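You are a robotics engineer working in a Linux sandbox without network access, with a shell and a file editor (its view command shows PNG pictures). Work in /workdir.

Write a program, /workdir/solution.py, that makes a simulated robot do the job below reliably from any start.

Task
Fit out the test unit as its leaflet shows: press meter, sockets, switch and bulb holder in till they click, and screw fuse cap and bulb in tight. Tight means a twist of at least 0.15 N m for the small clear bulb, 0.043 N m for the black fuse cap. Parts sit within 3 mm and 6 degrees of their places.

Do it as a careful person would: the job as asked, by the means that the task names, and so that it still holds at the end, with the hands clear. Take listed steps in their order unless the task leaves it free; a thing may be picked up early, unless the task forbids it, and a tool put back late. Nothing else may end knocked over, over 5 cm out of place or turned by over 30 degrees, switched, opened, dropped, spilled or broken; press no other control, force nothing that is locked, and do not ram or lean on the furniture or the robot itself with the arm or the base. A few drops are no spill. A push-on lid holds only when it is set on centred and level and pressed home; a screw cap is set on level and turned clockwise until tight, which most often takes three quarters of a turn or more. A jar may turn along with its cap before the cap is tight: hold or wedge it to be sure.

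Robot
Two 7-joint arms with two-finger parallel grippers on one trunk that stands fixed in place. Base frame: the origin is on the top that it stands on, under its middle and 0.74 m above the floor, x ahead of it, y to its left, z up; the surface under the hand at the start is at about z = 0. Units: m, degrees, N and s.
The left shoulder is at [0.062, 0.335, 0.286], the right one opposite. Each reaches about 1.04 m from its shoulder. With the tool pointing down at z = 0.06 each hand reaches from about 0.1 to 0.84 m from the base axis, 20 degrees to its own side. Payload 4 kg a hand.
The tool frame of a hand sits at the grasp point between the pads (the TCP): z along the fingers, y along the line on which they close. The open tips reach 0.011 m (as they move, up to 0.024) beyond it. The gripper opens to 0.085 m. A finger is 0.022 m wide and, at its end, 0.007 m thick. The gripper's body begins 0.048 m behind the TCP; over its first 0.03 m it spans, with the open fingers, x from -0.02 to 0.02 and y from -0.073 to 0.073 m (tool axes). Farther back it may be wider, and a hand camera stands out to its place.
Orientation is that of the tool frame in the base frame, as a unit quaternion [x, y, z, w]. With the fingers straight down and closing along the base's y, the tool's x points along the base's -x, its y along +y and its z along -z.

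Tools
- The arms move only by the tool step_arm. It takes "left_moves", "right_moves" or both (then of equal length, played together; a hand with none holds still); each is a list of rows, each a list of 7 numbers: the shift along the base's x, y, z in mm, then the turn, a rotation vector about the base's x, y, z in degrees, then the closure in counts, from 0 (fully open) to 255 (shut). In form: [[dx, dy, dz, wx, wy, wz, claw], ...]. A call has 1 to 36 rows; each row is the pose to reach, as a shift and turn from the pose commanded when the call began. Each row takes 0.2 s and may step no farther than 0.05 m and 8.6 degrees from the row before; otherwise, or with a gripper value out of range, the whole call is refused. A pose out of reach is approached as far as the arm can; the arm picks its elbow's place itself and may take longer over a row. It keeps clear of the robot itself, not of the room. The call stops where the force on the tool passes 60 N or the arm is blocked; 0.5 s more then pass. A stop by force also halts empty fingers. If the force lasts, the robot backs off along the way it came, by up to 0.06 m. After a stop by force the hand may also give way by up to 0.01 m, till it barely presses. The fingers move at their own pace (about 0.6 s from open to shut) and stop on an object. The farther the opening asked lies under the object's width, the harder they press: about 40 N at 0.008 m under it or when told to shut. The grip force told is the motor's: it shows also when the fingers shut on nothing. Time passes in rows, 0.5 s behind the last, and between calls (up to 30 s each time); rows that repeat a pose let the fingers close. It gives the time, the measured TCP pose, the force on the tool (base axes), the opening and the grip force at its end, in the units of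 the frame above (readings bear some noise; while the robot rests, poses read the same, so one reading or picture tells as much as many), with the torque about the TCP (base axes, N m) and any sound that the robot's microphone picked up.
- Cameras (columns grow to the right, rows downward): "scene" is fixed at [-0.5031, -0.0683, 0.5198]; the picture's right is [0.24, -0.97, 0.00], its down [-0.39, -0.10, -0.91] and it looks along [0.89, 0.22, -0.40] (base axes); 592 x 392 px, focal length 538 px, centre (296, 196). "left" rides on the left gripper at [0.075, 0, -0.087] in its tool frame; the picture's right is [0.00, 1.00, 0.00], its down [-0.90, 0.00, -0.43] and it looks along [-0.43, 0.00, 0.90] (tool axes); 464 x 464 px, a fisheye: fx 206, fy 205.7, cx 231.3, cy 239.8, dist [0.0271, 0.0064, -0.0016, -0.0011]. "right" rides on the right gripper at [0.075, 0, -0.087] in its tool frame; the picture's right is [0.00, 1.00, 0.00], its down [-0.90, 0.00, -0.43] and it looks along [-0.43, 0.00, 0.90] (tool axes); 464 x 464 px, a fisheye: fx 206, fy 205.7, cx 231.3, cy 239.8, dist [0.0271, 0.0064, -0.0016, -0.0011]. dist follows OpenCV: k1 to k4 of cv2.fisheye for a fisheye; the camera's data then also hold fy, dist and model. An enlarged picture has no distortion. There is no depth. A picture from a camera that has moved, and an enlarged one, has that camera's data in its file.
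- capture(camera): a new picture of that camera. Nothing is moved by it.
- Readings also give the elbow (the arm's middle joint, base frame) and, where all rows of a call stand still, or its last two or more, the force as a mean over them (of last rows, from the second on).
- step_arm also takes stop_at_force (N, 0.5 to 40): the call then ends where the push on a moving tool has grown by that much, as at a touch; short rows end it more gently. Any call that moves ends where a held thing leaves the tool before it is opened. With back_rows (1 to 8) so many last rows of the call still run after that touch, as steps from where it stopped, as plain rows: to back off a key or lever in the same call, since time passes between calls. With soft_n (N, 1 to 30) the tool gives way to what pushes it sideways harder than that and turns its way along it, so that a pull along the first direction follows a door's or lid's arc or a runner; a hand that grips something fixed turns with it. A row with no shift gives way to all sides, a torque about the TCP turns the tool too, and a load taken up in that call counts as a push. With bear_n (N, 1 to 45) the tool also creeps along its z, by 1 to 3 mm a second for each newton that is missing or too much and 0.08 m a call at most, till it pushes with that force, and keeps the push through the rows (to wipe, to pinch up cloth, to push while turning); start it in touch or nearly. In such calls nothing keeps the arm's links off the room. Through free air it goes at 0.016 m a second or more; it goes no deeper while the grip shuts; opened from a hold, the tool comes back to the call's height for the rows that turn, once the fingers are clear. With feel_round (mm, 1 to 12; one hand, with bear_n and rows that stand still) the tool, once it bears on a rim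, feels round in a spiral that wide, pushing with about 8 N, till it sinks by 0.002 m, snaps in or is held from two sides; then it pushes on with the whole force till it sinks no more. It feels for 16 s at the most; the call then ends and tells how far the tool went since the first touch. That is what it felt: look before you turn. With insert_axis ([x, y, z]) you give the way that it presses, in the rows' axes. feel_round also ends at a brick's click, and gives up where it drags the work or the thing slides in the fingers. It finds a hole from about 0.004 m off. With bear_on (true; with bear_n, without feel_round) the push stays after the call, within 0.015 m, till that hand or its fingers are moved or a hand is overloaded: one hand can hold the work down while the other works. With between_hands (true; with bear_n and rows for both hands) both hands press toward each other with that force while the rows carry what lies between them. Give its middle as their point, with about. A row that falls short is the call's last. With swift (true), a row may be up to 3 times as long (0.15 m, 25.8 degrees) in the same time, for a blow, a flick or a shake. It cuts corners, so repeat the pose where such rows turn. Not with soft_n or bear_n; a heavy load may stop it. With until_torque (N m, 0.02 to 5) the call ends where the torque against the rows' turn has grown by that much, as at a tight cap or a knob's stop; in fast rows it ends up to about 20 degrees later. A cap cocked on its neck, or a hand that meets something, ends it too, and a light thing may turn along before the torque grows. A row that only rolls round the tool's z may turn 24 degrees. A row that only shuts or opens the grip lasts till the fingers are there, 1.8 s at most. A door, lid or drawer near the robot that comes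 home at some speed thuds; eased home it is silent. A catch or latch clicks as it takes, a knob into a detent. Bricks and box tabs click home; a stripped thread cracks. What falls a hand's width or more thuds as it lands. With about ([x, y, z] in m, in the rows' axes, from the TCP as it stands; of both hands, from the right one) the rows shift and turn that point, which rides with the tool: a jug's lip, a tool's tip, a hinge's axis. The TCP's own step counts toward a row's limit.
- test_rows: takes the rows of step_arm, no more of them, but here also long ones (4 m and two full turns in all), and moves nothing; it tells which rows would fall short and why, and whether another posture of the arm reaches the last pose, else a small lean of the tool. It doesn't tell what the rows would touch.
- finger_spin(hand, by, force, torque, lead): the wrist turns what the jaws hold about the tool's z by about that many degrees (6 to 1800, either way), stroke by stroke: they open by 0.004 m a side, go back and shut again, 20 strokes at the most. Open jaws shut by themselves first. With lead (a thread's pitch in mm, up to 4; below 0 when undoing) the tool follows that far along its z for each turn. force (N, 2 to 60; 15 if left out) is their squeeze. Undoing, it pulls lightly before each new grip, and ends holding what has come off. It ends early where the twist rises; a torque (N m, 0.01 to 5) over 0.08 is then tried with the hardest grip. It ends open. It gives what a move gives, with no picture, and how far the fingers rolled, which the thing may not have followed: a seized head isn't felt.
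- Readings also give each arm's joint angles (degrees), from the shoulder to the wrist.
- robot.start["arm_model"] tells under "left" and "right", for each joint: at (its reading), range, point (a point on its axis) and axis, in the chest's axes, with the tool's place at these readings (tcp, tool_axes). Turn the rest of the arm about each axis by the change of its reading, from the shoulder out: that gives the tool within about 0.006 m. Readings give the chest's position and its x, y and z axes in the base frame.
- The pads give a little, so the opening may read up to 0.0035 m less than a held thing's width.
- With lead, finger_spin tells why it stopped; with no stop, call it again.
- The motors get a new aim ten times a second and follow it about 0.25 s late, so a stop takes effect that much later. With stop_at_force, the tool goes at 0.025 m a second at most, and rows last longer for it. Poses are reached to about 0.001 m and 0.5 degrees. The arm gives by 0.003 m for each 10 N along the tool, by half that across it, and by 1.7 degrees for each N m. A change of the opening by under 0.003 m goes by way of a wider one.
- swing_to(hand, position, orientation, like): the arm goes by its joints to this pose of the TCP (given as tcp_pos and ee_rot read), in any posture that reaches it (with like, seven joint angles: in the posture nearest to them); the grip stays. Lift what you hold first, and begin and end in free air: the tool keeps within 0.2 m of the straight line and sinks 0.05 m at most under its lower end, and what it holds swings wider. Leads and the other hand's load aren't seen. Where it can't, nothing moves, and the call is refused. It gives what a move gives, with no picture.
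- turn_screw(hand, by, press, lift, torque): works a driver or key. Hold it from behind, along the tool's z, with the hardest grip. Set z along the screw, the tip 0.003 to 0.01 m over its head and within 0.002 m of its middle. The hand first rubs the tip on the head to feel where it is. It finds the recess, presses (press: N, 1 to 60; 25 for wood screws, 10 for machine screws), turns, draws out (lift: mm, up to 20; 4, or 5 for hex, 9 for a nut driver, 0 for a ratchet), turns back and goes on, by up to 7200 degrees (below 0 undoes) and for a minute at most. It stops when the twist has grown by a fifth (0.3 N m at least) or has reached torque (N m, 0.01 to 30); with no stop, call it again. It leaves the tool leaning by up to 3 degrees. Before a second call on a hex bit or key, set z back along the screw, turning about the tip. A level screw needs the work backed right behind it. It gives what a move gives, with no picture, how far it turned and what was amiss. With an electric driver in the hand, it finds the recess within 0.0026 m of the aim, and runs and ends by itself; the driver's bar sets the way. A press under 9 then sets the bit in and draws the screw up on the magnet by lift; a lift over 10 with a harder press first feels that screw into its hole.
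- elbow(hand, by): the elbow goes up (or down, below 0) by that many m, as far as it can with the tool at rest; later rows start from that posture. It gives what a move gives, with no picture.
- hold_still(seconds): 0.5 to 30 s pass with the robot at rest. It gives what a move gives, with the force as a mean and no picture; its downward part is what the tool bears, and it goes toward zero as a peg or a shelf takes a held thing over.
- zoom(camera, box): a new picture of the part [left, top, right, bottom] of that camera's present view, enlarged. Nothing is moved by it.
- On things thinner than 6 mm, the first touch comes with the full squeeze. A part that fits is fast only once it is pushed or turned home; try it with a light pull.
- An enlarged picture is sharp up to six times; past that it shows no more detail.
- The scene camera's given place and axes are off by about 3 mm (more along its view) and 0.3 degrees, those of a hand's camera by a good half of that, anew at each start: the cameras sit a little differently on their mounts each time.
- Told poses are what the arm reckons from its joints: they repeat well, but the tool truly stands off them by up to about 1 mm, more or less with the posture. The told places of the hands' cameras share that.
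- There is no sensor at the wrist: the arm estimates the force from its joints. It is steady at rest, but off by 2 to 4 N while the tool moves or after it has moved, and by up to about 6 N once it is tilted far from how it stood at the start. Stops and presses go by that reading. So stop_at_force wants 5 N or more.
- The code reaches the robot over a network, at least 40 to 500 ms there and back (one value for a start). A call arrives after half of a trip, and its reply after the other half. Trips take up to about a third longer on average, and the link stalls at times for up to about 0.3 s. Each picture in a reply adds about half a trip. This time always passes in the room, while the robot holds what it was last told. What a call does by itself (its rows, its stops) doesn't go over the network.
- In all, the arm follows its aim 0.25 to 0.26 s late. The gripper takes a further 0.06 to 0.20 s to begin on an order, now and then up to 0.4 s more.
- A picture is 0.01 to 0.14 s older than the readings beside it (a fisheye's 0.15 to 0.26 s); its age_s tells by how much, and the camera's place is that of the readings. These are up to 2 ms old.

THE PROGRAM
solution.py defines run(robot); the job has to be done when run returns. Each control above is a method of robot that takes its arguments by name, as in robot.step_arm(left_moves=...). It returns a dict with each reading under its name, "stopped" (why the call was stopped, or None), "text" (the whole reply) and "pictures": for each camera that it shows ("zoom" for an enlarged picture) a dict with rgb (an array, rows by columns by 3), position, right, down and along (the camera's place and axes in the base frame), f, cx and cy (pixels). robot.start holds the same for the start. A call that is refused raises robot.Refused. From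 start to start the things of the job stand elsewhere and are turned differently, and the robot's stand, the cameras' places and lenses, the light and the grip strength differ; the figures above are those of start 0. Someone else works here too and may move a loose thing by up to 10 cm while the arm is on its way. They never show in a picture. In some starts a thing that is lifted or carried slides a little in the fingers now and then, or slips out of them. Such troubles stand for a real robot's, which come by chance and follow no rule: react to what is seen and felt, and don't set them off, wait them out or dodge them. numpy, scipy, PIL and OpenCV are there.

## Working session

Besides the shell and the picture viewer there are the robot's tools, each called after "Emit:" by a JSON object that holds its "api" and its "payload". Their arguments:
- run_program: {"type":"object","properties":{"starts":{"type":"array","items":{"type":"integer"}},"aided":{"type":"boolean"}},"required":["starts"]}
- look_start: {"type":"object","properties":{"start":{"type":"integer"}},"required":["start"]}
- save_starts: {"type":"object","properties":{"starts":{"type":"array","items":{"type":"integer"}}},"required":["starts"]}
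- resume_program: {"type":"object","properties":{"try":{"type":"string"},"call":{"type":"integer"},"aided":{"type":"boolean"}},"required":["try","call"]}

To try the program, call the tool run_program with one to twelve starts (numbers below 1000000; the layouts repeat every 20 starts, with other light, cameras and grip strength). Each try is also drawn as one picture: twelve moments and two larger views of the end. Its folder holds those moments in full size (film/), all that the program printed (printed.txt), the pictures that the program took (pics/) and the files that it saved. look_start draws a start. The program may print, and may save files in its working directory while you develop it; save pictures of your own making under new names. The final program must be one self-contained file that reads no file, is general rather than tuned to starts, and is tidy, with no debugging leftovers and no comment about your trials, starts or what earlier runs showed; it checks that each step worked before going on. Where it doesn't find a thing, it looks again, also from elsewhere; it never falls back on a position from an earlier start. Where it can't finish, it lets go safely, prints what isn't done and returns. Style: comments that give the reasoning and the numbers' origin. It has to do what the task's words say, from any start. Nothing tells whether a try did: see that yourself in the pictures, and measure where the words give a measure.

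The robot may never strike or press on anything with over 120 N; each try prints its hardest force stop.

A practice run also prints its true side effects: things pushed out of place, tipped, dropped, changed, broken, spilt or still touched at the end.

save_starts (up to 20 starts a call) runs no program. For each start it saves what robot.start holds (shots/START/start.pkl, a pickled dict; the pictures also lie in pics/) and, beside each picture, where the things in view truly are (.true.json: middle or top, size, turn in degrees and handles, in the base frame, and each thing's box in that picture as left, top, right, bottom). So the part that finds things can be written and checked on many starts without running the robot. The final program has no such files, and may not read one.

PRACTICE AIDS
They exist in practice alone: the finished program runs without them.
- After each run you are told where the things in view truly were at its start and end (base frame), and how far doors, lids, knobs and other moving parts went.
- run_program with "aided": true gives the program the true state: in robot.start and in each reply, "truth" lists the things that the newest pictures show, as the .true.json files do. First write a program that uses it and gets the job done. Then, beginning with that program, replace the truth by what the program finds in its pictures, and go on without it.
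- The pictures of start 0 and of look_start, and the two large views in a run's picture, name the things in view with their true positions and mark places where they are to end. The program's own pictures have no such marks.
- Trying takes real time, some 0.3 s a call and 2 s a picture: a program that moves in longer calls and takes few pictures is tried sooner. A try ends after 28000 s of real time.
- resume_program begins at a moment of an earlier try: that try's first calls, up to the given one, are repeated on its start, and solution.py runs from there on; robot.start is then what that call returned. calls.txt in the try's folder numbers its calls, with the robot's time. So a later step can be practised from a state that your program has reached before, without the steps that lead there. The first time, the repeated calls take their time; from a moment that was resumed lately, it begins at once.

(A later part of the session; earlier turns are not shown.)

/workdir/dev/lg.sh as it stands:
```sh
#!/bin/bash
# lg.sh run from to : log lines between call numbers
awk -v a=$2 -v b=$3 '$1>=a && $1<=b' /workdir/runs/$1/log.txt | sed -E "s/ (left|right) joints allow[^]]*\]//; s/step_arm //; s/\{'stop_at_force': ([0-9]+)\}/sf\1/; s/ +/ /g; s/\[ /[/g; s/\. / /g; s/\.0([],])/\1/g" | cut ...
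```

View /workdir/view/a.png

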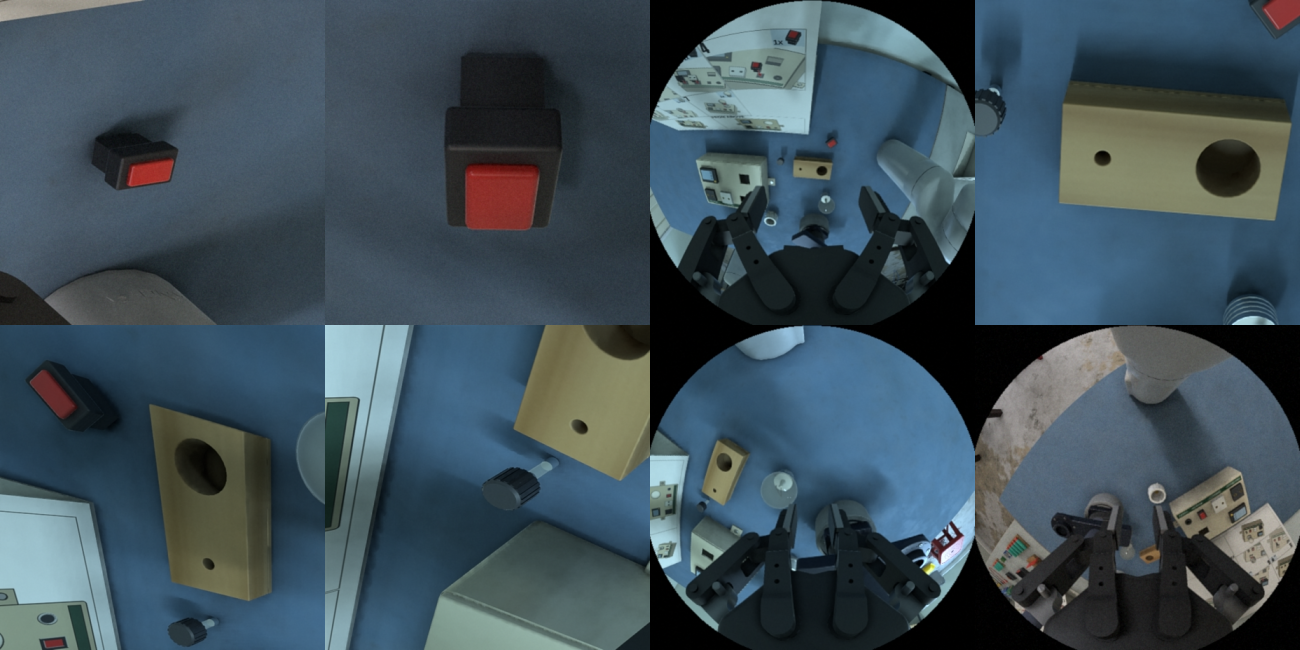

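```bash
cd /workdir; s() { n=$(grep "SETBACK $2" runs/$1/log.txt | head -1 | cut -d' ' -f1); echo "== $1 $n"; dev/lg.sh $1 $((n-$3)) $((n+$4)) 175 | grep -v "^[0-9]* t[0-9]*  [lr] [0-9]* \[" | grep -v "look at\|swing_to\|elbow"; }; s 018_start91 "it can't be made" 14 3; s 017_start45 "it can't be made" 12 3; s 018_start96 "it didn't go into" 18 8; s 018_start83 "the fingers didn" 12 26
```

```text
== 018_start91 365
352 t741 rec 2 [353 -233 19.] bulb 0.83 [387 -220 11 -158 77 0.] true[-1 1 -0.] tilt 77
353 t741 refine bulb True 0.73 [-1.6 2.5 -0.2 0 -0.1 1.3] true[0 -1 -0.] tilt 77
354 t741 scan puzzles [] missing []
354 t741 MOVE bulb left -> stand [420.8, -145.5, 3.9, 0.1, -0.1, 0.1] grasp 1.3 w 44/55 src 2.4 tgt 1.5 [-9.8, 0, 57.8, 180, 57.4, 0]
357 t751 refine bulb True 0.64 [-0.3 -0.7 -0.4 -0 0 -1.1] true[1 -1 0.] tilt 77
358 t754  l 13 sf7 [334.6 -238.6 32.7] F [-0.1 1.8 2 ] w 54.7 0.1 q [83 62 22 61 1 60 -95]
359 t754 refine bulb True 0.66 [0.2 0.1 0.3 -0 0 0.1] true[0 -1 -0.] tilt 77
365 t772 held [0 0 0 0 0 0.] False [107, 0.36, 102, 0.34, 103, 0.34, 92, 0.3, 107, 0.36] true[-1 -0 0.] tilt 1
365 t772 SETBACK it can't be made out in the hand
367 t774 held [0 0 0 0 0 0.] False [110, 0.37, 121, 0.4, 100, 0.33, 102, 0.33, 112, 0.38] true[-0 0 0.] tilt 1
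367 t774 SETBACK it can't be made out in the hand
== 017_start45 211
204 t531 refine bulb True 0.66 [1.5 -1.8 -0.6 -0.1 -0 1.7] true[-1 1 1.] tilt 78
205 t536  l 13 sf7 [239.4 -98.4 31 ] F [-2.9 -0.5 1 ] w 56.4 0.1 q [40 43 -17 117 -46 15 70]
206 t536 refine bulb True 0.64 [0.3 0 0.2 -0.1 -0 0.1] true[-1 1 1.] tilt 78
211 t550 held [0 0 0 0 0 0.] False [117, 0.38, 114, 0.38, 97, 0.32, 114, 0.38, 105, 0.34] true[-0 -0 0.] tilt 1
211 t550 SETBACK it can't be made out in the hand
213 t552 held [0 0 0 0 0 0.] False [117, 0.39, 114, 0.38, 96, 0.32, 113, 0.37, 103, 0.34] true[-0 -1 0.] tilt 1
213 t552 SETBACK it can't be made out in the hand
== 018_start96 273
255 t547 scan puzzles [] missing []
255 t547 MOVE fuse cap right -> stand [230.8, -80, 5.8, -150.3, -0, 0] grasp 4.7 w 17/28 src 6.4 tgt 3.8 [-17.3, 0, 41.8, 180, 50.1, 0]
261 t568 refine fuse cap True 0.67 [1.1 0.2 -0.3 -0.1 0.1 -0.3] true[1 0 -0.] tilt 90
262 t571  r 10 sf7 [515.6 226.1 25.4] F [0.3 -1 -1.2] w 28.8 0.1 q [38 57 -14 90 -1 -4 20]
263 t571 refine fuse cap True 0.75 [0.5 1.1 -0.4 -0.1 0.1 -0 ] true[0 -1 0.] tilt 90
264 t573  r 1 sf7 [515.4 227.1 25.5] F [-0.1 -1.5 -1.2] w 28.4 0.1 q [38 57 -14 89 -1 -4 20]
265 t573 refine fuse cap True 0.77 [0.1 -0.1 0.1 -0.1 0.1 0 ] true[-0 -1 0.] tilt 90
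269 t582 held [-3.1 -0.4 3.3 0.1 -3.3 -0 ] True [112, 0.57, 147, 0.75, 90, 0.47, 147, 0.75, 104, 0.49] true[3 2 0.] tilt 1
270 t582 refine stand True 0.99 [1.3 0.6 1 -0 0.1 0.1] true[-1 -0 -1.] tilt 0
272 t588  r 22 sf7 [250.1 -69.3 68.6] F [0 0.2 1.3] w 15.6 25.4 q [47 55 5 88 -13 84 -6] stopped in row 8 (right hand): the force on the tool changed by as much as was asked; 
273 t605  r 4 {'bear_n': 8, 'feel_round': 3, 'insert_axis': [0, 0, -1]} [250.3 -66.6 66.6] F [-1.2 -2 7.5] w 15.6 25.9 q [46 55 4 87 -12 85 -6] the right tool went since the f
273 t605 SETBACK it didn't go into its hole
276 t609 held [-0.9 0.3 -0.7 -0.1 -0 0.1] True [168, 0.85, 170, 0.87, 121, 0.65, 171, 0.88, 106, 0.48] true[4 0 1.] tilt 4
277 t609 refine stand True 1.00 [0.2 1.2 0 -0 0 0.4] true[-1 -1 -1.] tilt 0
279 t614  r 22 sf7 [251.7 -72.6 67.1] F [0.2 -0.4 -0.1] w 15.6 25.8 q [41 53 5 92 -19 81 -10] stopped in row 8 (right hand): the force on the tool changed by as much as was as
280 t631  r 4 {'bear_n': 8, 'feel_round': 3, 'insert_axis': [0, 0, -1]} [252.5 -72.6 64.7] F [-1.6 2.1 7.8] w 15.6 25.8 q [40 54 4 91 -18 81 -10] the right tool went since the
280 t631 SETBACK it didn't go into its hole
== 018_start83 423
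411 t1084 rec 1 [81 227 18.] bulb holder 0.96 [81 226 39 -165 0 180.] true[-0 -1 0.] tilt 180
413 t1089 rec 2 [81 227 18.] bulb holder 0.95 [82 226 39 -165 -0 180.] true[-1 -1 -0.] tilt 180
414 t1089 refine bulb holder True 0.97 [-1.6 -0 -0.5 -0 0 -0.4] true[1 -1 0.] tilt 180
415 t1089 scan puzzles [] missing []
415 t1089 MOVE bulb holder right -> table [523.8, 325.7, 34.2, -60, 0, -110] grasp 2.6 w 39/50 src 2.2 tgt 1.7 [-4.4, -7.5, 14.5, -120, -19.9, 180]
418 t1101 refine bulb holder True 0.99 [2.8 -3 -1.3 -0 0 -0.6] true[-2 2 2.] tilt 180
419 t1105  r 13 sf7 [88.5 217.6 23 ] F [0.8 -1.2 -1.1] w 49.6 0.0 q [76 47 -2 99 -34 27 -93]
420 t1105 refine bulb holder True 0.91 [0.5 -0.4 1.1 0 0.1 0.2] true[-2 2 1.] tilt 180
421 t1107  r 1 sf7 [89.2 216.6 24.3] F [0.9 -1.2 -1.2] w 49.6 0.1 q [76 47 -2 99 -34 27 -93]
422 t1107 refine bulb holder True 0.89 [0.2 0.1 -0.1 0 0.1 0.1] true[-2 2 1.] tilt 180
423 t1110 SETBACK the fingers didn't close on it
428 t1118 rec 1 [80 228 15.] bulb holder 0.96 [81 226 38 -165 -0 180.] 
428 t1118 scan puzzles [] missing []
432 t1130 rec 1 [81 226 18.] bulb holder 0.95 [81 223 38 -163 0 180.] 
434 t1135 rec 2 [81 226 18.] bulb holder 0.95 [80 223 37 -166 -0 180.] 
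435 t1135 refine bulb holder True 1.00 [-0.3 -0.4 0.2 0 -0 0.3] 
436 t1135 scan puzzles [] missing []
436 t1135 MOVE bulb holder right -> table [523.8, 325.7, 34.2, -60, 0, -110] grasp 3.3 w 39/50 src 2.2 tgt 1.8 [-3.4, -5.9, 8.1, -120, -19.9, 180]
441 t1156 refine bulb holder True 1.00 [3 0.5 -0.1 -0 0.1 -0.5] 
442 t1160  r 13 sf7 [86.5 218.2 28.8] F [0.7 -0.2 0.5] w 49.6 0.1 q [89 47 17 100 -54 36 -79]
443 t1160 refine bulb holder True 0.91 [0.1 -0.3 0.8 0 0 0 ] 
444 t1162 SETBACK the fingers didn't close on it
449 t1170 rec 1 [82 226 15.] bulb holder 0.97 [81 225 38 -165 0 180.] true[-0 -1 1.] tilt 180
449 t1170 scan puzzles [] missing []
```

```bash
cd /workdir; n=$(grep "DROP bulb$" runs/018_start87/log.txt | cut -d' ' -f1); dev/lg.sh 018_start87 $n 600 130 | grep "rec \|MOVE\|SETB" | head -50
```

```text
320 t652 SETBACK let fall on purpose
324 t655 rec 1 [124 116 15.] bulb 0.48 [146 109 0 -0 0 0.] true[35 2 56.] tilt 0
326 t660 rec 1 [146 109 37.] bulb 0.50 [185 127 10 149 77 -0.] true[27 -35 74.] tilt 0
328 t666 rec 2 [146 109 37.] bulb -0.58 [188 104 0 -0 -0 0.] true[-7 7 56.] tilt 0
330 t666 rec 1 [327 186 71.] bulb -0.22 [377 135 67 135 77 -0.] true[-171 -49 18.] tilt 0
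331 t666 rec 1 [194 128 71.] bulb 0.43 [222 78 67 130 77 -0.] true[-17 5 18.] tilt 0
338 t692 rec 1 [198 106 75.] bulb 0.37 [232 109 67 179 77 -0.] true[-14 1 18.] tilt 0
340 t696 rec 2 [198 106 75.] bulb 0.37 [227 99 66 159 77 0.] true[-12 -1 18.] tilt 0
342 t702 rec 3 [198 106 75.] bulb 0.43 [174 138 37 -71 30 -6.] true[-2 -11 24.] tilt 0
344 t702 rec 1 [197 89 71.] bulb 0.40 [185 136 -0 1 0 -0.] true[-4 -25 56.] tilt 0
345 t702 rec 1 [156 195 15.] bulb 0.53 [178 242 11 -102 77 -0.] true[10 -95 74.] tilt 0
351 t737 rec 1 [233 36 15.] bulb 0.34 [245 34 11 131 77 0.] true[-41 50 74.] tilt 0
353 t744 rec 1 [171 206 19.] bulb -5.41 [159 150 11 16 77 -0.] true[-13 -49 74.] tilt 0
361 t766 rec 1 [185 136 37.] bulb 0.20 [177 116 67 29 77 -0.] true[-28 -22 18.] tilt 0
363 t766 rec 1 [266 147 71.] bulb -0.75 [234 191 66 -14 77 0.] true[-88 -71 18.] tilt 0
364 t766 rec 1 [304 101 71.] bulb -0.38 [262 53 66 66 77 -0.] true[-96 25 18.] tilt 0
365 t766 rec 1 [145 64 43.] bulb 0.54 [134 60 0 0 -0 -0.] true[47 51 56.] tilt 0
369 t782 rec 1 [134 60 37.] bulb -0.07 [144 100 0 -0 -0 -0.] true[37 11 56.] tilt 0
371 t782 rec 1 [106 128 15.] bulb 0.52 [131 126 -0 -1 0 -0.] true[50 -16 56.] tilt 0
376 t795 rec 1 [222 61 19.] bulb -1.45 [220 101 15 -102 77 -0.] true[-32 46 70.] tilt 0
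380 t802 rec 1 [310 62 71.] bulb 0.10 [315 24 56 -0 0 0.] true[-134 87 0.] tilt 0
386 t821 rec 1 [181 117 71.] bulb 0.02 [214 108 67 -180 77 -0.] true[4 3 18.] tilt 0
392 t837 rec 1 [336 52 15.] bulb 0.14 [372 59 11 -61 77 0.] true[-208 83 74.] tilt 0
392 t837 SETBACK it was not found
395 t842 rec 1 [164 164 15.] bulb 0.61 [174 146 -0 -0 0 0.] true[7 -35 56.] tilt 0
398 t852 rec 1 [174 146 37.] bulb 0.14 [239 204 11 -110 77 -0.] true[-45 -59 74.] tilt 0
401 t858 rec 1 [309 77 71.] bulb -0.38 [256 38 67 57 77 0.] true[-95 43 18.] tilt 0
402 t858 rec 1 [88 85 15.] bulb 0.50 [137 99 -0 1 -0 -0.] true[44 12 56.] tilt 0
407 t874 rec 1 [137 99 37.] bulb -0.49 [182 103 0 -0 -0 0.] true[-1 8 56.] tilt 0
409 t874 rec 1 [193 81 71.] bulb 0.36 [183 128 -0 0 -0 -0.] true[-2 -17 56.] tilt 0
416 t894 rec 1 [51 -195 15.] bulb 0.16 [50 -238 11 44 77 -0.] true[105 324 74.] tilt 0
419 t904 rec 1 [183 128 37.] bulb -0.01 [180 120 67 64 77 -0.] true[-15 -42 18.] tilt 0
434 t943 rec 1 [178 92 71.] bulb 0.24 [286 157 11 180 77 0.] true[-68 -46 74.] tilt 0
441 t963 rec 1 [147 211 15.] bulb 0.48 [154 169 -0 0 0 0.] true[27 -58 56.] tilt 0
443 t968 rec 1 [154 169 37.] bulb 0.53 [172 171 0 0 0 0.] true[8 -60 56.] tilt 0
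445 t972 rec 2 [154 169 37.] bulb -0.38 [170 126 0 -0 -0 -0.] true[11 -16 56.] tilt 0
447 t972 rec 1 [115 87 15.] bulb 0.55 [154 112 11 -153 77 0.] true[59 15 74.] tilt 0
451 t986 SETBACK it was not found
457 t1001 rec 1 [186 80 15.] bulb 0.43 [192 96 0 0 -0 0.] true[-11 15 56.] tilt 0
459 t1006 rec 1 [192 96 37.] bulb -0.03 [180 105 67 -40 77 -0.] true[-27 29 18.] tilt 0
461 t1006 rec 1 [203 86 71.] bulb 0.36 [163 131 66 -43 77 0.] true[-9 5 18.] tilt 0
464 t1014 rec 1 [121 43 15.] bulb 0.50 [152 79 -0 -0 -0 0.] true[29 32 56.] tilt 0
466 t1018 rec 1 [152 79 37.] bulb 0.52 [182 82 11 -104 77 -0.] true[7 64 74.] tilt 0
468 t1022 rec 2 [152 79 37.] bulb 0.12 [184 84 0 -0 -0 0.] true[-3 27 56.] tilt 0
470 t1022 rec 1 [98 31 15.] bulb 0.50 [139 81 -0 -0 -0 -0.] true[42 30 56.] tilt 0
483 t1066 rec 1 [190 106 75.] bulb 0.47 [135 55 66 56 77 0.] true[26 26 18.] tilt 0
485 t1070 rec 2 [190 106 75.] bulb 0.41 [198 127 67 -141 77 0.] true[11 7 18.] tilt 0
487 t1077 rec 3 [190 106 75.] bulb 0.40 [188 122 56 -1 -0 -0.] true[-8 -11 -0.] tilt 0
489 t1077 rec 1 [181 115 71.] bulb 0.08 [212 106 67 177 77 -0.] true[5 2 18.] tilt 0
495 t1106 rec 1 [340 68 15.] stand 0.23 [379 19 0 -140 0 -0.] true[-205 -85 -0.] tilt 0
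```

```bash
cd /workdir && wc -l src/*.py && cat src/10_head.py src/20_shapes.py src/25_models.py
```

```text
   95 src/10_head.py
  148 src/20_shapes.py
  152 src/25_models.py
  151 src/30_vision.py
  147 src/35_search.py
  186 src/40_arm.py
  401 src/50_bench.py
  209 src/60_plan.py
  262 src/70_job.py
 1751 total
"""Fit out the test unit as its leaflet shows.

The leaflet's steps are: meter, both sockets, switch, fuse cap, bulb holder, bulb.

Everything on the table is known by a model made of convex solids. The same models serve to
find things in the hand cameras' pictures, to measure their poses by their outlines, and to keep
the hands off them. A part that can't go straight from where it lies to its place is first set
down somewhere better. Just before a part goes in, it and the unit are measured from one camera
pose, so that the errors of the arm drop out.

Lengths are in mm, angles in degrees. A pose is a 4 x 4 matrix, in the base frame unless its name
says otherwise.
"""
import contextlib
import copy
import itertools
import re
from collections import namedtuple
from functools import cached_property, lru_cache

import cv2
import numpy as np
from numpy.linalg import inv, norm
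from scipy.ndimage import gaussian_filter1d, maximum_filter, minimum_filter
from scipy.spatial import ConvexHull
from scipy.spatial.transform import Rotation


class Setback(Exception):
    """A step didn't work out; its text says how that showed."""


def first(results):
    """The first of the results that isn't None; later ones aren't worked out."""
    return next((result for result in results if result is not None), None)


# ------------------------------------------------------------------------------------------ poses

UP = np.array([0.0, 0.0, 1.0])


def pose(x=0.0, y=0.0, z=0.0, yaw=0.0, pitch=0.0, roll=0.0):
    """A frame at (x, y, z), turned about z, then about its new y, then about its new x."""
    angles = np.radians([yaw, pitch, roll])
    (cz, cy, cx), (sz, sy, sx) = np.cos(angles), np.sin(angles)
    return np.array([[cz * cy, cz * sy * sx - sz * cx, cz * sy * cx + sz * sx, x],
                     [sz * cy, sz * sy * sx + cz * cx, sz * sy * cx - cz * sx, y],
                     [-sy, cy * sx, cy * cx, z], [0, 0, 0, 1]])


def apply(frame, points):
    return np.asarray(points, float) @ frame[:3, :3].T + frame[:3, 3]


def shifted(frame, shift):
    new = frame.copy()
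    new[:3, 3] += shift
    return new


def moved(frame, step):
    """The frame shifted by step[:3] and turned about its own origin by the vector step[3:]."""
    new = shifted(frame, step[:3])
    new[:3, :3] = Rotation.from_rotvec(step[3:], degrees=True).as_matrix() @ frame[:3, :3]
    return new


def step_between(start, end):
    """The step for which moved(start, step) is end."""
    turn = Rotation.from_matrix(end[:3, :3] @ start[:3, :3].T).as_rotvec(degrees=True)
    return np.r_[end[:3, 3] - start[:3, 3], turn]


def heading_of(vector):
    return np.degrees(np.arctan2(vector[1], vector[0]))


def tilt_of(frame):
    return np.degrees(np.arccos(np.clip(frame[2, 2], -1, 1)))


def wrapped(angle):
    return (angle + 180) % 360 - 180


def unit_length(vectors):
    return vectors / (norm(vectors, axis=-1, keepdims=True) + 1e-12)


# pose(x, y, z, yaw, pitch) @ DOWNWARD is a hand whose fingers point down, whose camera lies toward
# yaw, and which leans by pitch to the camera's side.
DOWNWARD = pose(roll=180)


# ----------------------------------------------------------------------------------------- shapes

# Typical RGB values of faces that look upward. They are only compared in log colour and against
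# the table in the same picture, so brightness and colour cast don't matter.
TABLE = (62, 80, 98)
BLACK = (46, 49, 52)
UNLIT = (19, 19, 17)
WHITE = (170, 176, 175)
BEIGE = (167, 167, 151)
GREEN = (73, 94, 83)
RED = (148, 48, 45)
BRASS = (155, 133, 62)
PALE_BLUE = (105, 127, 143)
GLASS = (110, 119, 120)
CREAM = (140, 143, 132)
STEEL = (125, 142, 155)
WOOD = (129, 105, 73)
BROWN = (36, 27, 17)
GREY = (85, 88, 88)
PAPER = (170, 172, 170)


class Solid:
    """A convex piece of a model: the hull of some corners, grown by the radius of its edges."""

    def __init__(self, corners, colour=BLACK, rounding=0.0):
        self.corners = np.array(corners, float)
        self.colour, self.rounding, self.sunk = colour, rounding, 0.0
        self.centre = (self.corners.min(0) + self.corners.max(0)) / 2
        self.radius = norm(self.corners - self.centre, axis=1).max() + 2 * rounding
        hull = ConvexHull(self.corners)
        self.planes = np.unique(hull.equations.round(5), axis=0) - [0, 0, 0, rounding]
        normals = hull.equations[:, :3]
        creases = [(np.delete(hull.simplices[i], k), (i, j))
                   for i, around in enumerate(hull.neighbors) for k, j in enumerate(around)
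                   if i < j and normals[i] @ normals[j] < 0.9999]
        self.edges = self.corners[np.array([ends for ends, _ in creases])]
        self.flanks = normals[np.array([faces for _, faces in creases])]

    @cached_property
    def wire(self):
        """Points along the edges. Two convex solids can't meet unless an edge of one does."""
        spacing = max(2, self.radius / 20)
        return np.vstack([self.corners] + [np.linspace(a, b, int(norm(b - a) / spacing) + 2)[1:-1]
                                           for a, b in self.edges if norm(b - a) > 2 * spacing])

    def outline(self, eye, spacing):
        """Evenly spaced points of the outline seen from eye, and the way outward at each."""
        sight = unit_length(eye - self.edges[:, 0])
        on_outline = np.einsum("efk,ek->ef", self.flanks, sight).prod(1) < 0
        start = self.edges[on_outline, 0]
        along = self.edges[on_outline, 1] - start
        lengths = norm(np.cross(along, sight[on_outline]), axis=1)
        ends = np.cumsum(lengths)
        marks = np.arange(spacing / 2, lengths.sum(), spacing)
        edge = np.searchsorted(ends, marks)
        points = start[edge] + along[edge] * (1 - (ends[edge] - marks) / lengths[edge])[:, None]
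        outward = unit_length(np.cross(along[edge], eye - points))
        outward *= np.sign(np.sum(outward * (points - self.centre), 1))[:, None]
        return points + self.rounding * outward, outward

    def entry(self, eye, rays):
        """How far each ray from eye goes till it enters the solid; infinite if it doesn't."""
        reach = np.full(len(rays), np.inf, np.float32)
        to_centre = self.centre - eye
        near = np.flatnonzero(to_centre @ to_centre - (rays @ to_centre) ** 2 < self.radius ** 2)
        rate = self.planes[:, :3] @ rays[near].T + 1e-12
        crossing = -(self.planes[:, :3] @ eye + self.planes[:, 3])[:, None] / rate
        enters = np.where(rate < 0, crossing, 0).max(0)
        leaves = np.where(rate > 0, crossing, np.inf).min(0)
        reach[near] = np.where((0 < enters) & (enters < leaves), enters, np.inf)
        return reach

    def distance(self, points):
        """A lower bound of each point's distance from the solid, exact in front of a face."""
        return (self.planes[:, :3] @ points.T + self.planes[:, 3:]).max(0)


def box(xs, ys, zs, colour=BLACK, rounding=0.0):
    spans = [(min(span) + rounding, max(span) - rounding) for span in (xs, ys, zs)]
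    return Solid(list(itertools.product(*spans)), colour, rounding)


def block(width, depth, zs, colour=BLACK, at=(0, 0), rounding=0.0):
    return box((at[0] - width / 2, at[0] + width / 2), (at[1] - depth / 2, at[1] + depth / 2), zs,
               colour, rounding)


def turned(profile, colour=BLACK, at=(0, 0)):
    """A solid of revolution from pairs of diameter and height."""
    return Solid([(at[0] + d / 2 * np.cos(a), at[1] + d / 2 * np.sin(a), z)
                  for d, z in profile for a in np.radians(range(0, 360, 12))], colour)


def cylinder(diameter, zs, colour=BLACK, at=(0, 0)):
    return turned([(diameter, z) for z in zs], colour, at)


class Thing:
    """A model and where it is; pose is None while that isn't known.

    plain: whether it looks like its model. Other things only hide what is behind them.
    repeat: the turn about its axis after which it is the same again.
    fallen: how else than upright it can rest, as pairs of a tilt and a turn about its axis.
    merit: how well it matched the picture in which it was recognised.
    """
    repeat, fallen, merit = 360, (), 0.0

    def __init__(self, name, solids, where=None, plain=True):
        self.name, self.solids, self.pose, self.plain = name, solids, where, plain
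        self.corners = np.vstack([solid.corners for solid in solids])
        self.centre = (self.corners.min(0) + self.corners.max(0)) / 2
        self.radius = norm(self.corners - self.centre, axis=1).max() + 2
        self.spheres = np.array([[*solid.centre, solid.radius] for solid in solids])

    @property
    def middle(self):
        return apply(self.pose, self.centre)

    def at(self, where):
        twin = copy.copy(self)
        twin.pose = where
        return twin

    def resting(self, where, level=0.0):
        """The pose where, raised or lowered till the thing rests on that level."""
        foot = where[2, 3] if tilt_of(where) < 1 else apply(where, self.corners)[:, 2].min()
        return shifted(where, (level - foot) * UP)

    def gap(self, others, enough):
        """The least distance to the other things, up to enough; below 0 if they overlap."""
        least, middle = enough, self.middle
        for other in others:
            if norm(middle - other.middle) > self.radius + other.radius + least:
                continue
            there = inv(other.pose) @ self.pose
            centres = apply(there, self.spheres[:, :3])
            for theirs in other.solids:
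                for k in np.flatnonzero(theirs.distance(centres) - self.spheres[:, 3] < least):
                    mine = self.solids[k]
                    least = min(
                        least, theirs.distance(apply(there, mine.wire)).min() - mine.rounding,
                        mine.distance(apply(inv(there), theirs.wire)).min() - theirs.rounding)
                    if least < 0:
                        return least
        return least


# ----------------------------------------------------------------------------------------- models

# All sizes are measured from enlarged pictures. A model's origin is the middle of its foot. Seen
# from the unit's labelled front, its x points right and its y to the back.
PANEL = 56.0
METER_AT, HOLDER_AT = (-56, 34), (54, 32)
BLACK_AT, WHITE_AT, SWITCH_AT, FUSE_AT = (-70, -34), (-12, -34), (38, -34), (77, -34)
BULB_NEST, FUSE_NEST = (24, 0), (-30, 0)
STAND_TOP = 26.0


def cutout(width, depth, at):
    """A hole in the unit's 3 mm panel. Its outline lies on its walls, under a 0.7 mm chamfer."""
    hole = block(width, depth, (PANEL, PANEL + 0.05), UNLIT, at)
    walls = block(width, depth, (PANEL - 3, PANEL - 0.7), UNLIT, at)
    hole.edges, hole.flanks, hole.sunk = walls.edges, walls.flanks * [-1, -1, 1], 5.0
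    return hole


def socket(colour):
    rings = [cylinder(6.5, (29.3, 29.4), BRASS, (x, 0)) for x in (-9.5, 9.5)]
    bores = [cylinder(5.4, (29.4, 29.5), BLACK, (x, 0)) for x in (-9.5, 9.5)]
    return [block(34.7, 38.7, (20.2, 29.3), colour, rounding=1.1), block(28, 32, (2, 20.2)),
            *rings, *bores]


def wedge(width, section):
    return [Solid([(x, y, z) for x in (-width / 2, width / 2) for y, z in section], PAPER)]


UNIT = [block(200, 150, (0, PANEL), BEIGE, rounding=1.0),
        cutout(48.7, 36.7, METER_AT), cutout(28.7, 28.7, HOLDER_AT),
        cutout(28.7, 32.7, BLACK_AT), cutout(28.7, 32.7, WHITE_AT), cutout(14.7, 20.7, SWITCH_AT),
        cylinder(18, (PANEL, PANEL + 4), BLACK, FUSE_AT),
        block(190, 13, (PANEL, PANEL + 0.2), GREEN, (0, -63)),
        block(244, 24, (0, 4), BEIGE)]
STAND = [block(95.8, 47.8, (0, STAND_TOP), WOOD, rounding=0.4),
         cylinder(28, (STAND_TOP, STAND_TOP + 0.05), BROWN, BULB_NEST),
         cylinder(7.1, (STAND_TOP, STAND_TOP + 0.05), BROWN, FUSE_NEST)]
# The leaflet's origin is the middle of its lower edge, from which it leans back on its easel.
LEAFLET = wedge(428, [(-1, 0), (136, 266), (146, 266), (192, 0)])
# It is recognised by its hem, with bare table before it.
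LEAFLET_HEM = wedge(420, [(0, 0), (35, 66), (35, 0)]) + [block(480, 60, (0, 0.05), TABLE)]

# A part's first solid is the one to hold it by.
METER = [block(54.8, 42.8, (20, 29), rounding=0.9), block(48, 36, (2, 20)),
         block(40, 28, (29, 29.2), PALE_BLUE, (-3.5, 2)),
         cylinder(5.5, (29, 30), BRASS, (21.6, -14))]
SWITCH = [block(19, 25, (14.2, 23.3), rounding=1.6), block(14, 20, (2, 14.2)),
          block(11, 17, (23.3, 25.4), RED)]
FUSE_CAP = [turned([(17.2, 21.3), (17.2, 32), (14.3, 33.3)]), cylinder(5.1, (5, 21.3), GLASS),
            cylinder(5.1, (0.5, 5), GREY), cylinder(5, (5, 5.1), WHITE)]
HOLDER = [cylinder(39, (15.6, 38), WHITE), cylinder(42, (12, 15.6), WHITE),
          block(28, 28, (1.7, 12), WHITE), cylinder(32, (38, 38.05), GREY)]
BULB = [turned([(44.7 * np.cos(a), 51.5 + 22.35 * np.sin(a))
                for a in np.radians(range(-84, 85, 12))], GLASS),
        turned([(9.5, 0.4), (26.1, 8.7), (26.1, 24.4)], STEEL), cylinder(26.1, (24.4, 24.5), CREAM),
        turned([(26.1, 24.5), (28.2, 36)], GLASS)]

Thread = namedtuple("Thread", "turns pitch torque")


class Part(Thing):
    """A thing to be fitted.

    seat: its pose in the unit's frame when it is home.
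    perch: the same when it rests on its catches or on the start of its thread.
    lead_in: how deep its foot is in the hole when it is perched.
    bite: how far the fingers' tips go past the middle of its first solid.
    nest: for a part that hardly stands on its own, its pose in the stand's frame.
    spare: the solid to hold it by where the first is out of reach; by default the whole part.
    """

    def __init__(self, name, solids, seat, lead_in, repeat, fallen, bite, thread=None, nest=None,
                 spare=None):
        super().__init__(name, solids)
        self.seat, self.lead_in, self.repeat, self.fallen = seat, lead_in, repeat, fallen
        self.bite, self.thread, self.nest = bite, thread, nest
        self.turned, self.fitted = 0.0, False
        self.perch = seat @ pose(z=thread.turns * thread.pitch if thread else 4)
        self.handles = solids[0], spare or Solid(self.corners, rounding=solids[0].rounding)


def parts_in_order():
    """The parts as the leaflet lists them.

    The bites keep the tips 2 mm above a flange's underside. The torques are twice what the task
    asks, since the wrist's twist is only an estimate.
    """
    boxlike = [(79, 0), (79, 90), (180, 0)]
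    return [
        Part("meter", METER, pose(*METER_AT, 36), 16, 360, boxlike + [(79, 180), (79, 270)], 2),
        Part("black socket", socket(BLACK), pose(*BLACK_AT, 36), 16, 180, boxlike, 2.5),
        Part("white socket", socket(WHITE), pose(*WHITE_AT, 36), 16, 180, boxlike, 2.5),
        Part("switch", SWITCH, pose(*SWITCH_AT, 42), 10, 180, boxlike, 2.5),
        Part("fuse cap", FUSE_CAP, pose(*FUSE_AT, 40), 18, 15, [(90, 0), (180, 0)], 4.5,
             Thread(2, 1.0, 0.09), pose(*FUSE_NEST, 6)),
        Part("bulb holder", HOLDER, pose(*HOLDER_AT, 44), 8, 90, [(94, 0), (94, 45), (180, 0)], 8),
        Part("bulb", BULB, pose(*HOLDER_AT, 60), 11, 15, [(77, 0)], 10,
             Thread(3, 3.63, 0.3), pose(*BULB_NEST, 4), spare=BULB[1])]


# The gripper's opening at some counts of its closure, and how far its tips then reach past the TCP.
OPENINGS = (0, 18.2, 34.8, 52, 85.3)
COUNTS = (255, 200, 150, 100, 0)
TIPS = (23.9, 24.1, 23.1, 20.6, 11.0)
PAD_CORNER = 5.0


def fingers(opening):
    """Each finger's 22 by 37.5 mm rubber pad, its grey flank toward the camera, and its back."""
    tip, solids = np.interp(opening, OPENINGS, TIPS), []
    edge = [(11, tip - 37.5)] + [
        (11 - PAD_CORNER * (1 - np.cos(a)), tip - PAD_CORNER * (1 - np.sin(a)))
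        for a in np.radians(range(0, 91, 15))]
    for side in (-1, 1):
        inner, rubber, outer, back = side * (opening / 2 + np.array([0, 1.65, 6.55, 14.5]))
        solids += [Solid([(s * x, y, z) for x, z in edge for s in (-1, 1) for y in (inner, outer)]),
                   Solid([(x + 0.05, y, z) for x, z in edge[:4] for y in (rubber, outer)], GREY),
                   box((-6, 6), (outer, back), (tip - 44, tip - 5))]
    return solids


@lru_cache(maxsize=None)
def hand_model(opening):
    """The gripper in its tool frame: fingers, their linkages, palm, body, plug, camera, mount."""
    tip, inner = np.interp(opening, OPENINGS, TIPS), opening / 2
    crank_y, crank_z = 65 + opening / 12, -69 - opening / 4.25
    linkage = [(inner + 1, tip - 40), (inner + 17, tip - 36), (inner + 33, tip - 44),
               (crank_y, crank_z + 5), (crank_y, crank_z - 7), (8, -80)]
    return Thing("hand", [
        *fingers(opening),
        *[Solid([(x, side * y, z) for x in (-19, 19) for y, z in linkage]) for side in (-1, 1)],
        block(36, 84, (-100, -48)), cylinder(78, (-175, -95)),
        box((-55, -35), (-18, 18), (-122, -79)), box((62, 95), (-13, 13), (-118, -80)),
        box((36, 76), (-45, 45), (-165, -133))], np.eye(4), plain=False)


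# The robot's fixed parts: the mast with its foot and plates, and the arms' columns with the 16 mm
# that the robot itself keeps from them.
TRUNK = Thing("trunk", [
    cylinder(100, (0, 40), GREY), block(72, 72, (40, 60)), cylinder(60, (60, 87)),
    Solid([(x, s * y, z) for x, y in ((-115, 37), (75, 28)) for s in (-1, 1) for z in (87, 110)]),
    Solid(apply(pose(z=110, pitch=-13.2), cylinder(34, (0, 600)).corners)),
    cylinder(136, (0, 340), WHITE, (60, 330)), cylinder(136, (0, 340), WHITE, (60, -330))],
    np.eye(4), plain=False)
# Upper arm, forearm, and from the wrist to the TCP, as robot.start["arm_model"] gives them.
UPPER_ARM, FOREARM, WRIST = 420.8, 314.4, 309.5
LINKS = [Thing("link", [cylinder(diameter, span, WHITE)], plain=False) for diameter, span in (
    (104, (-50, UPPER_ARM + 50)), (94, (-50, FOREARM + 45)), (84, (-45, WRIST - 165)))]
```

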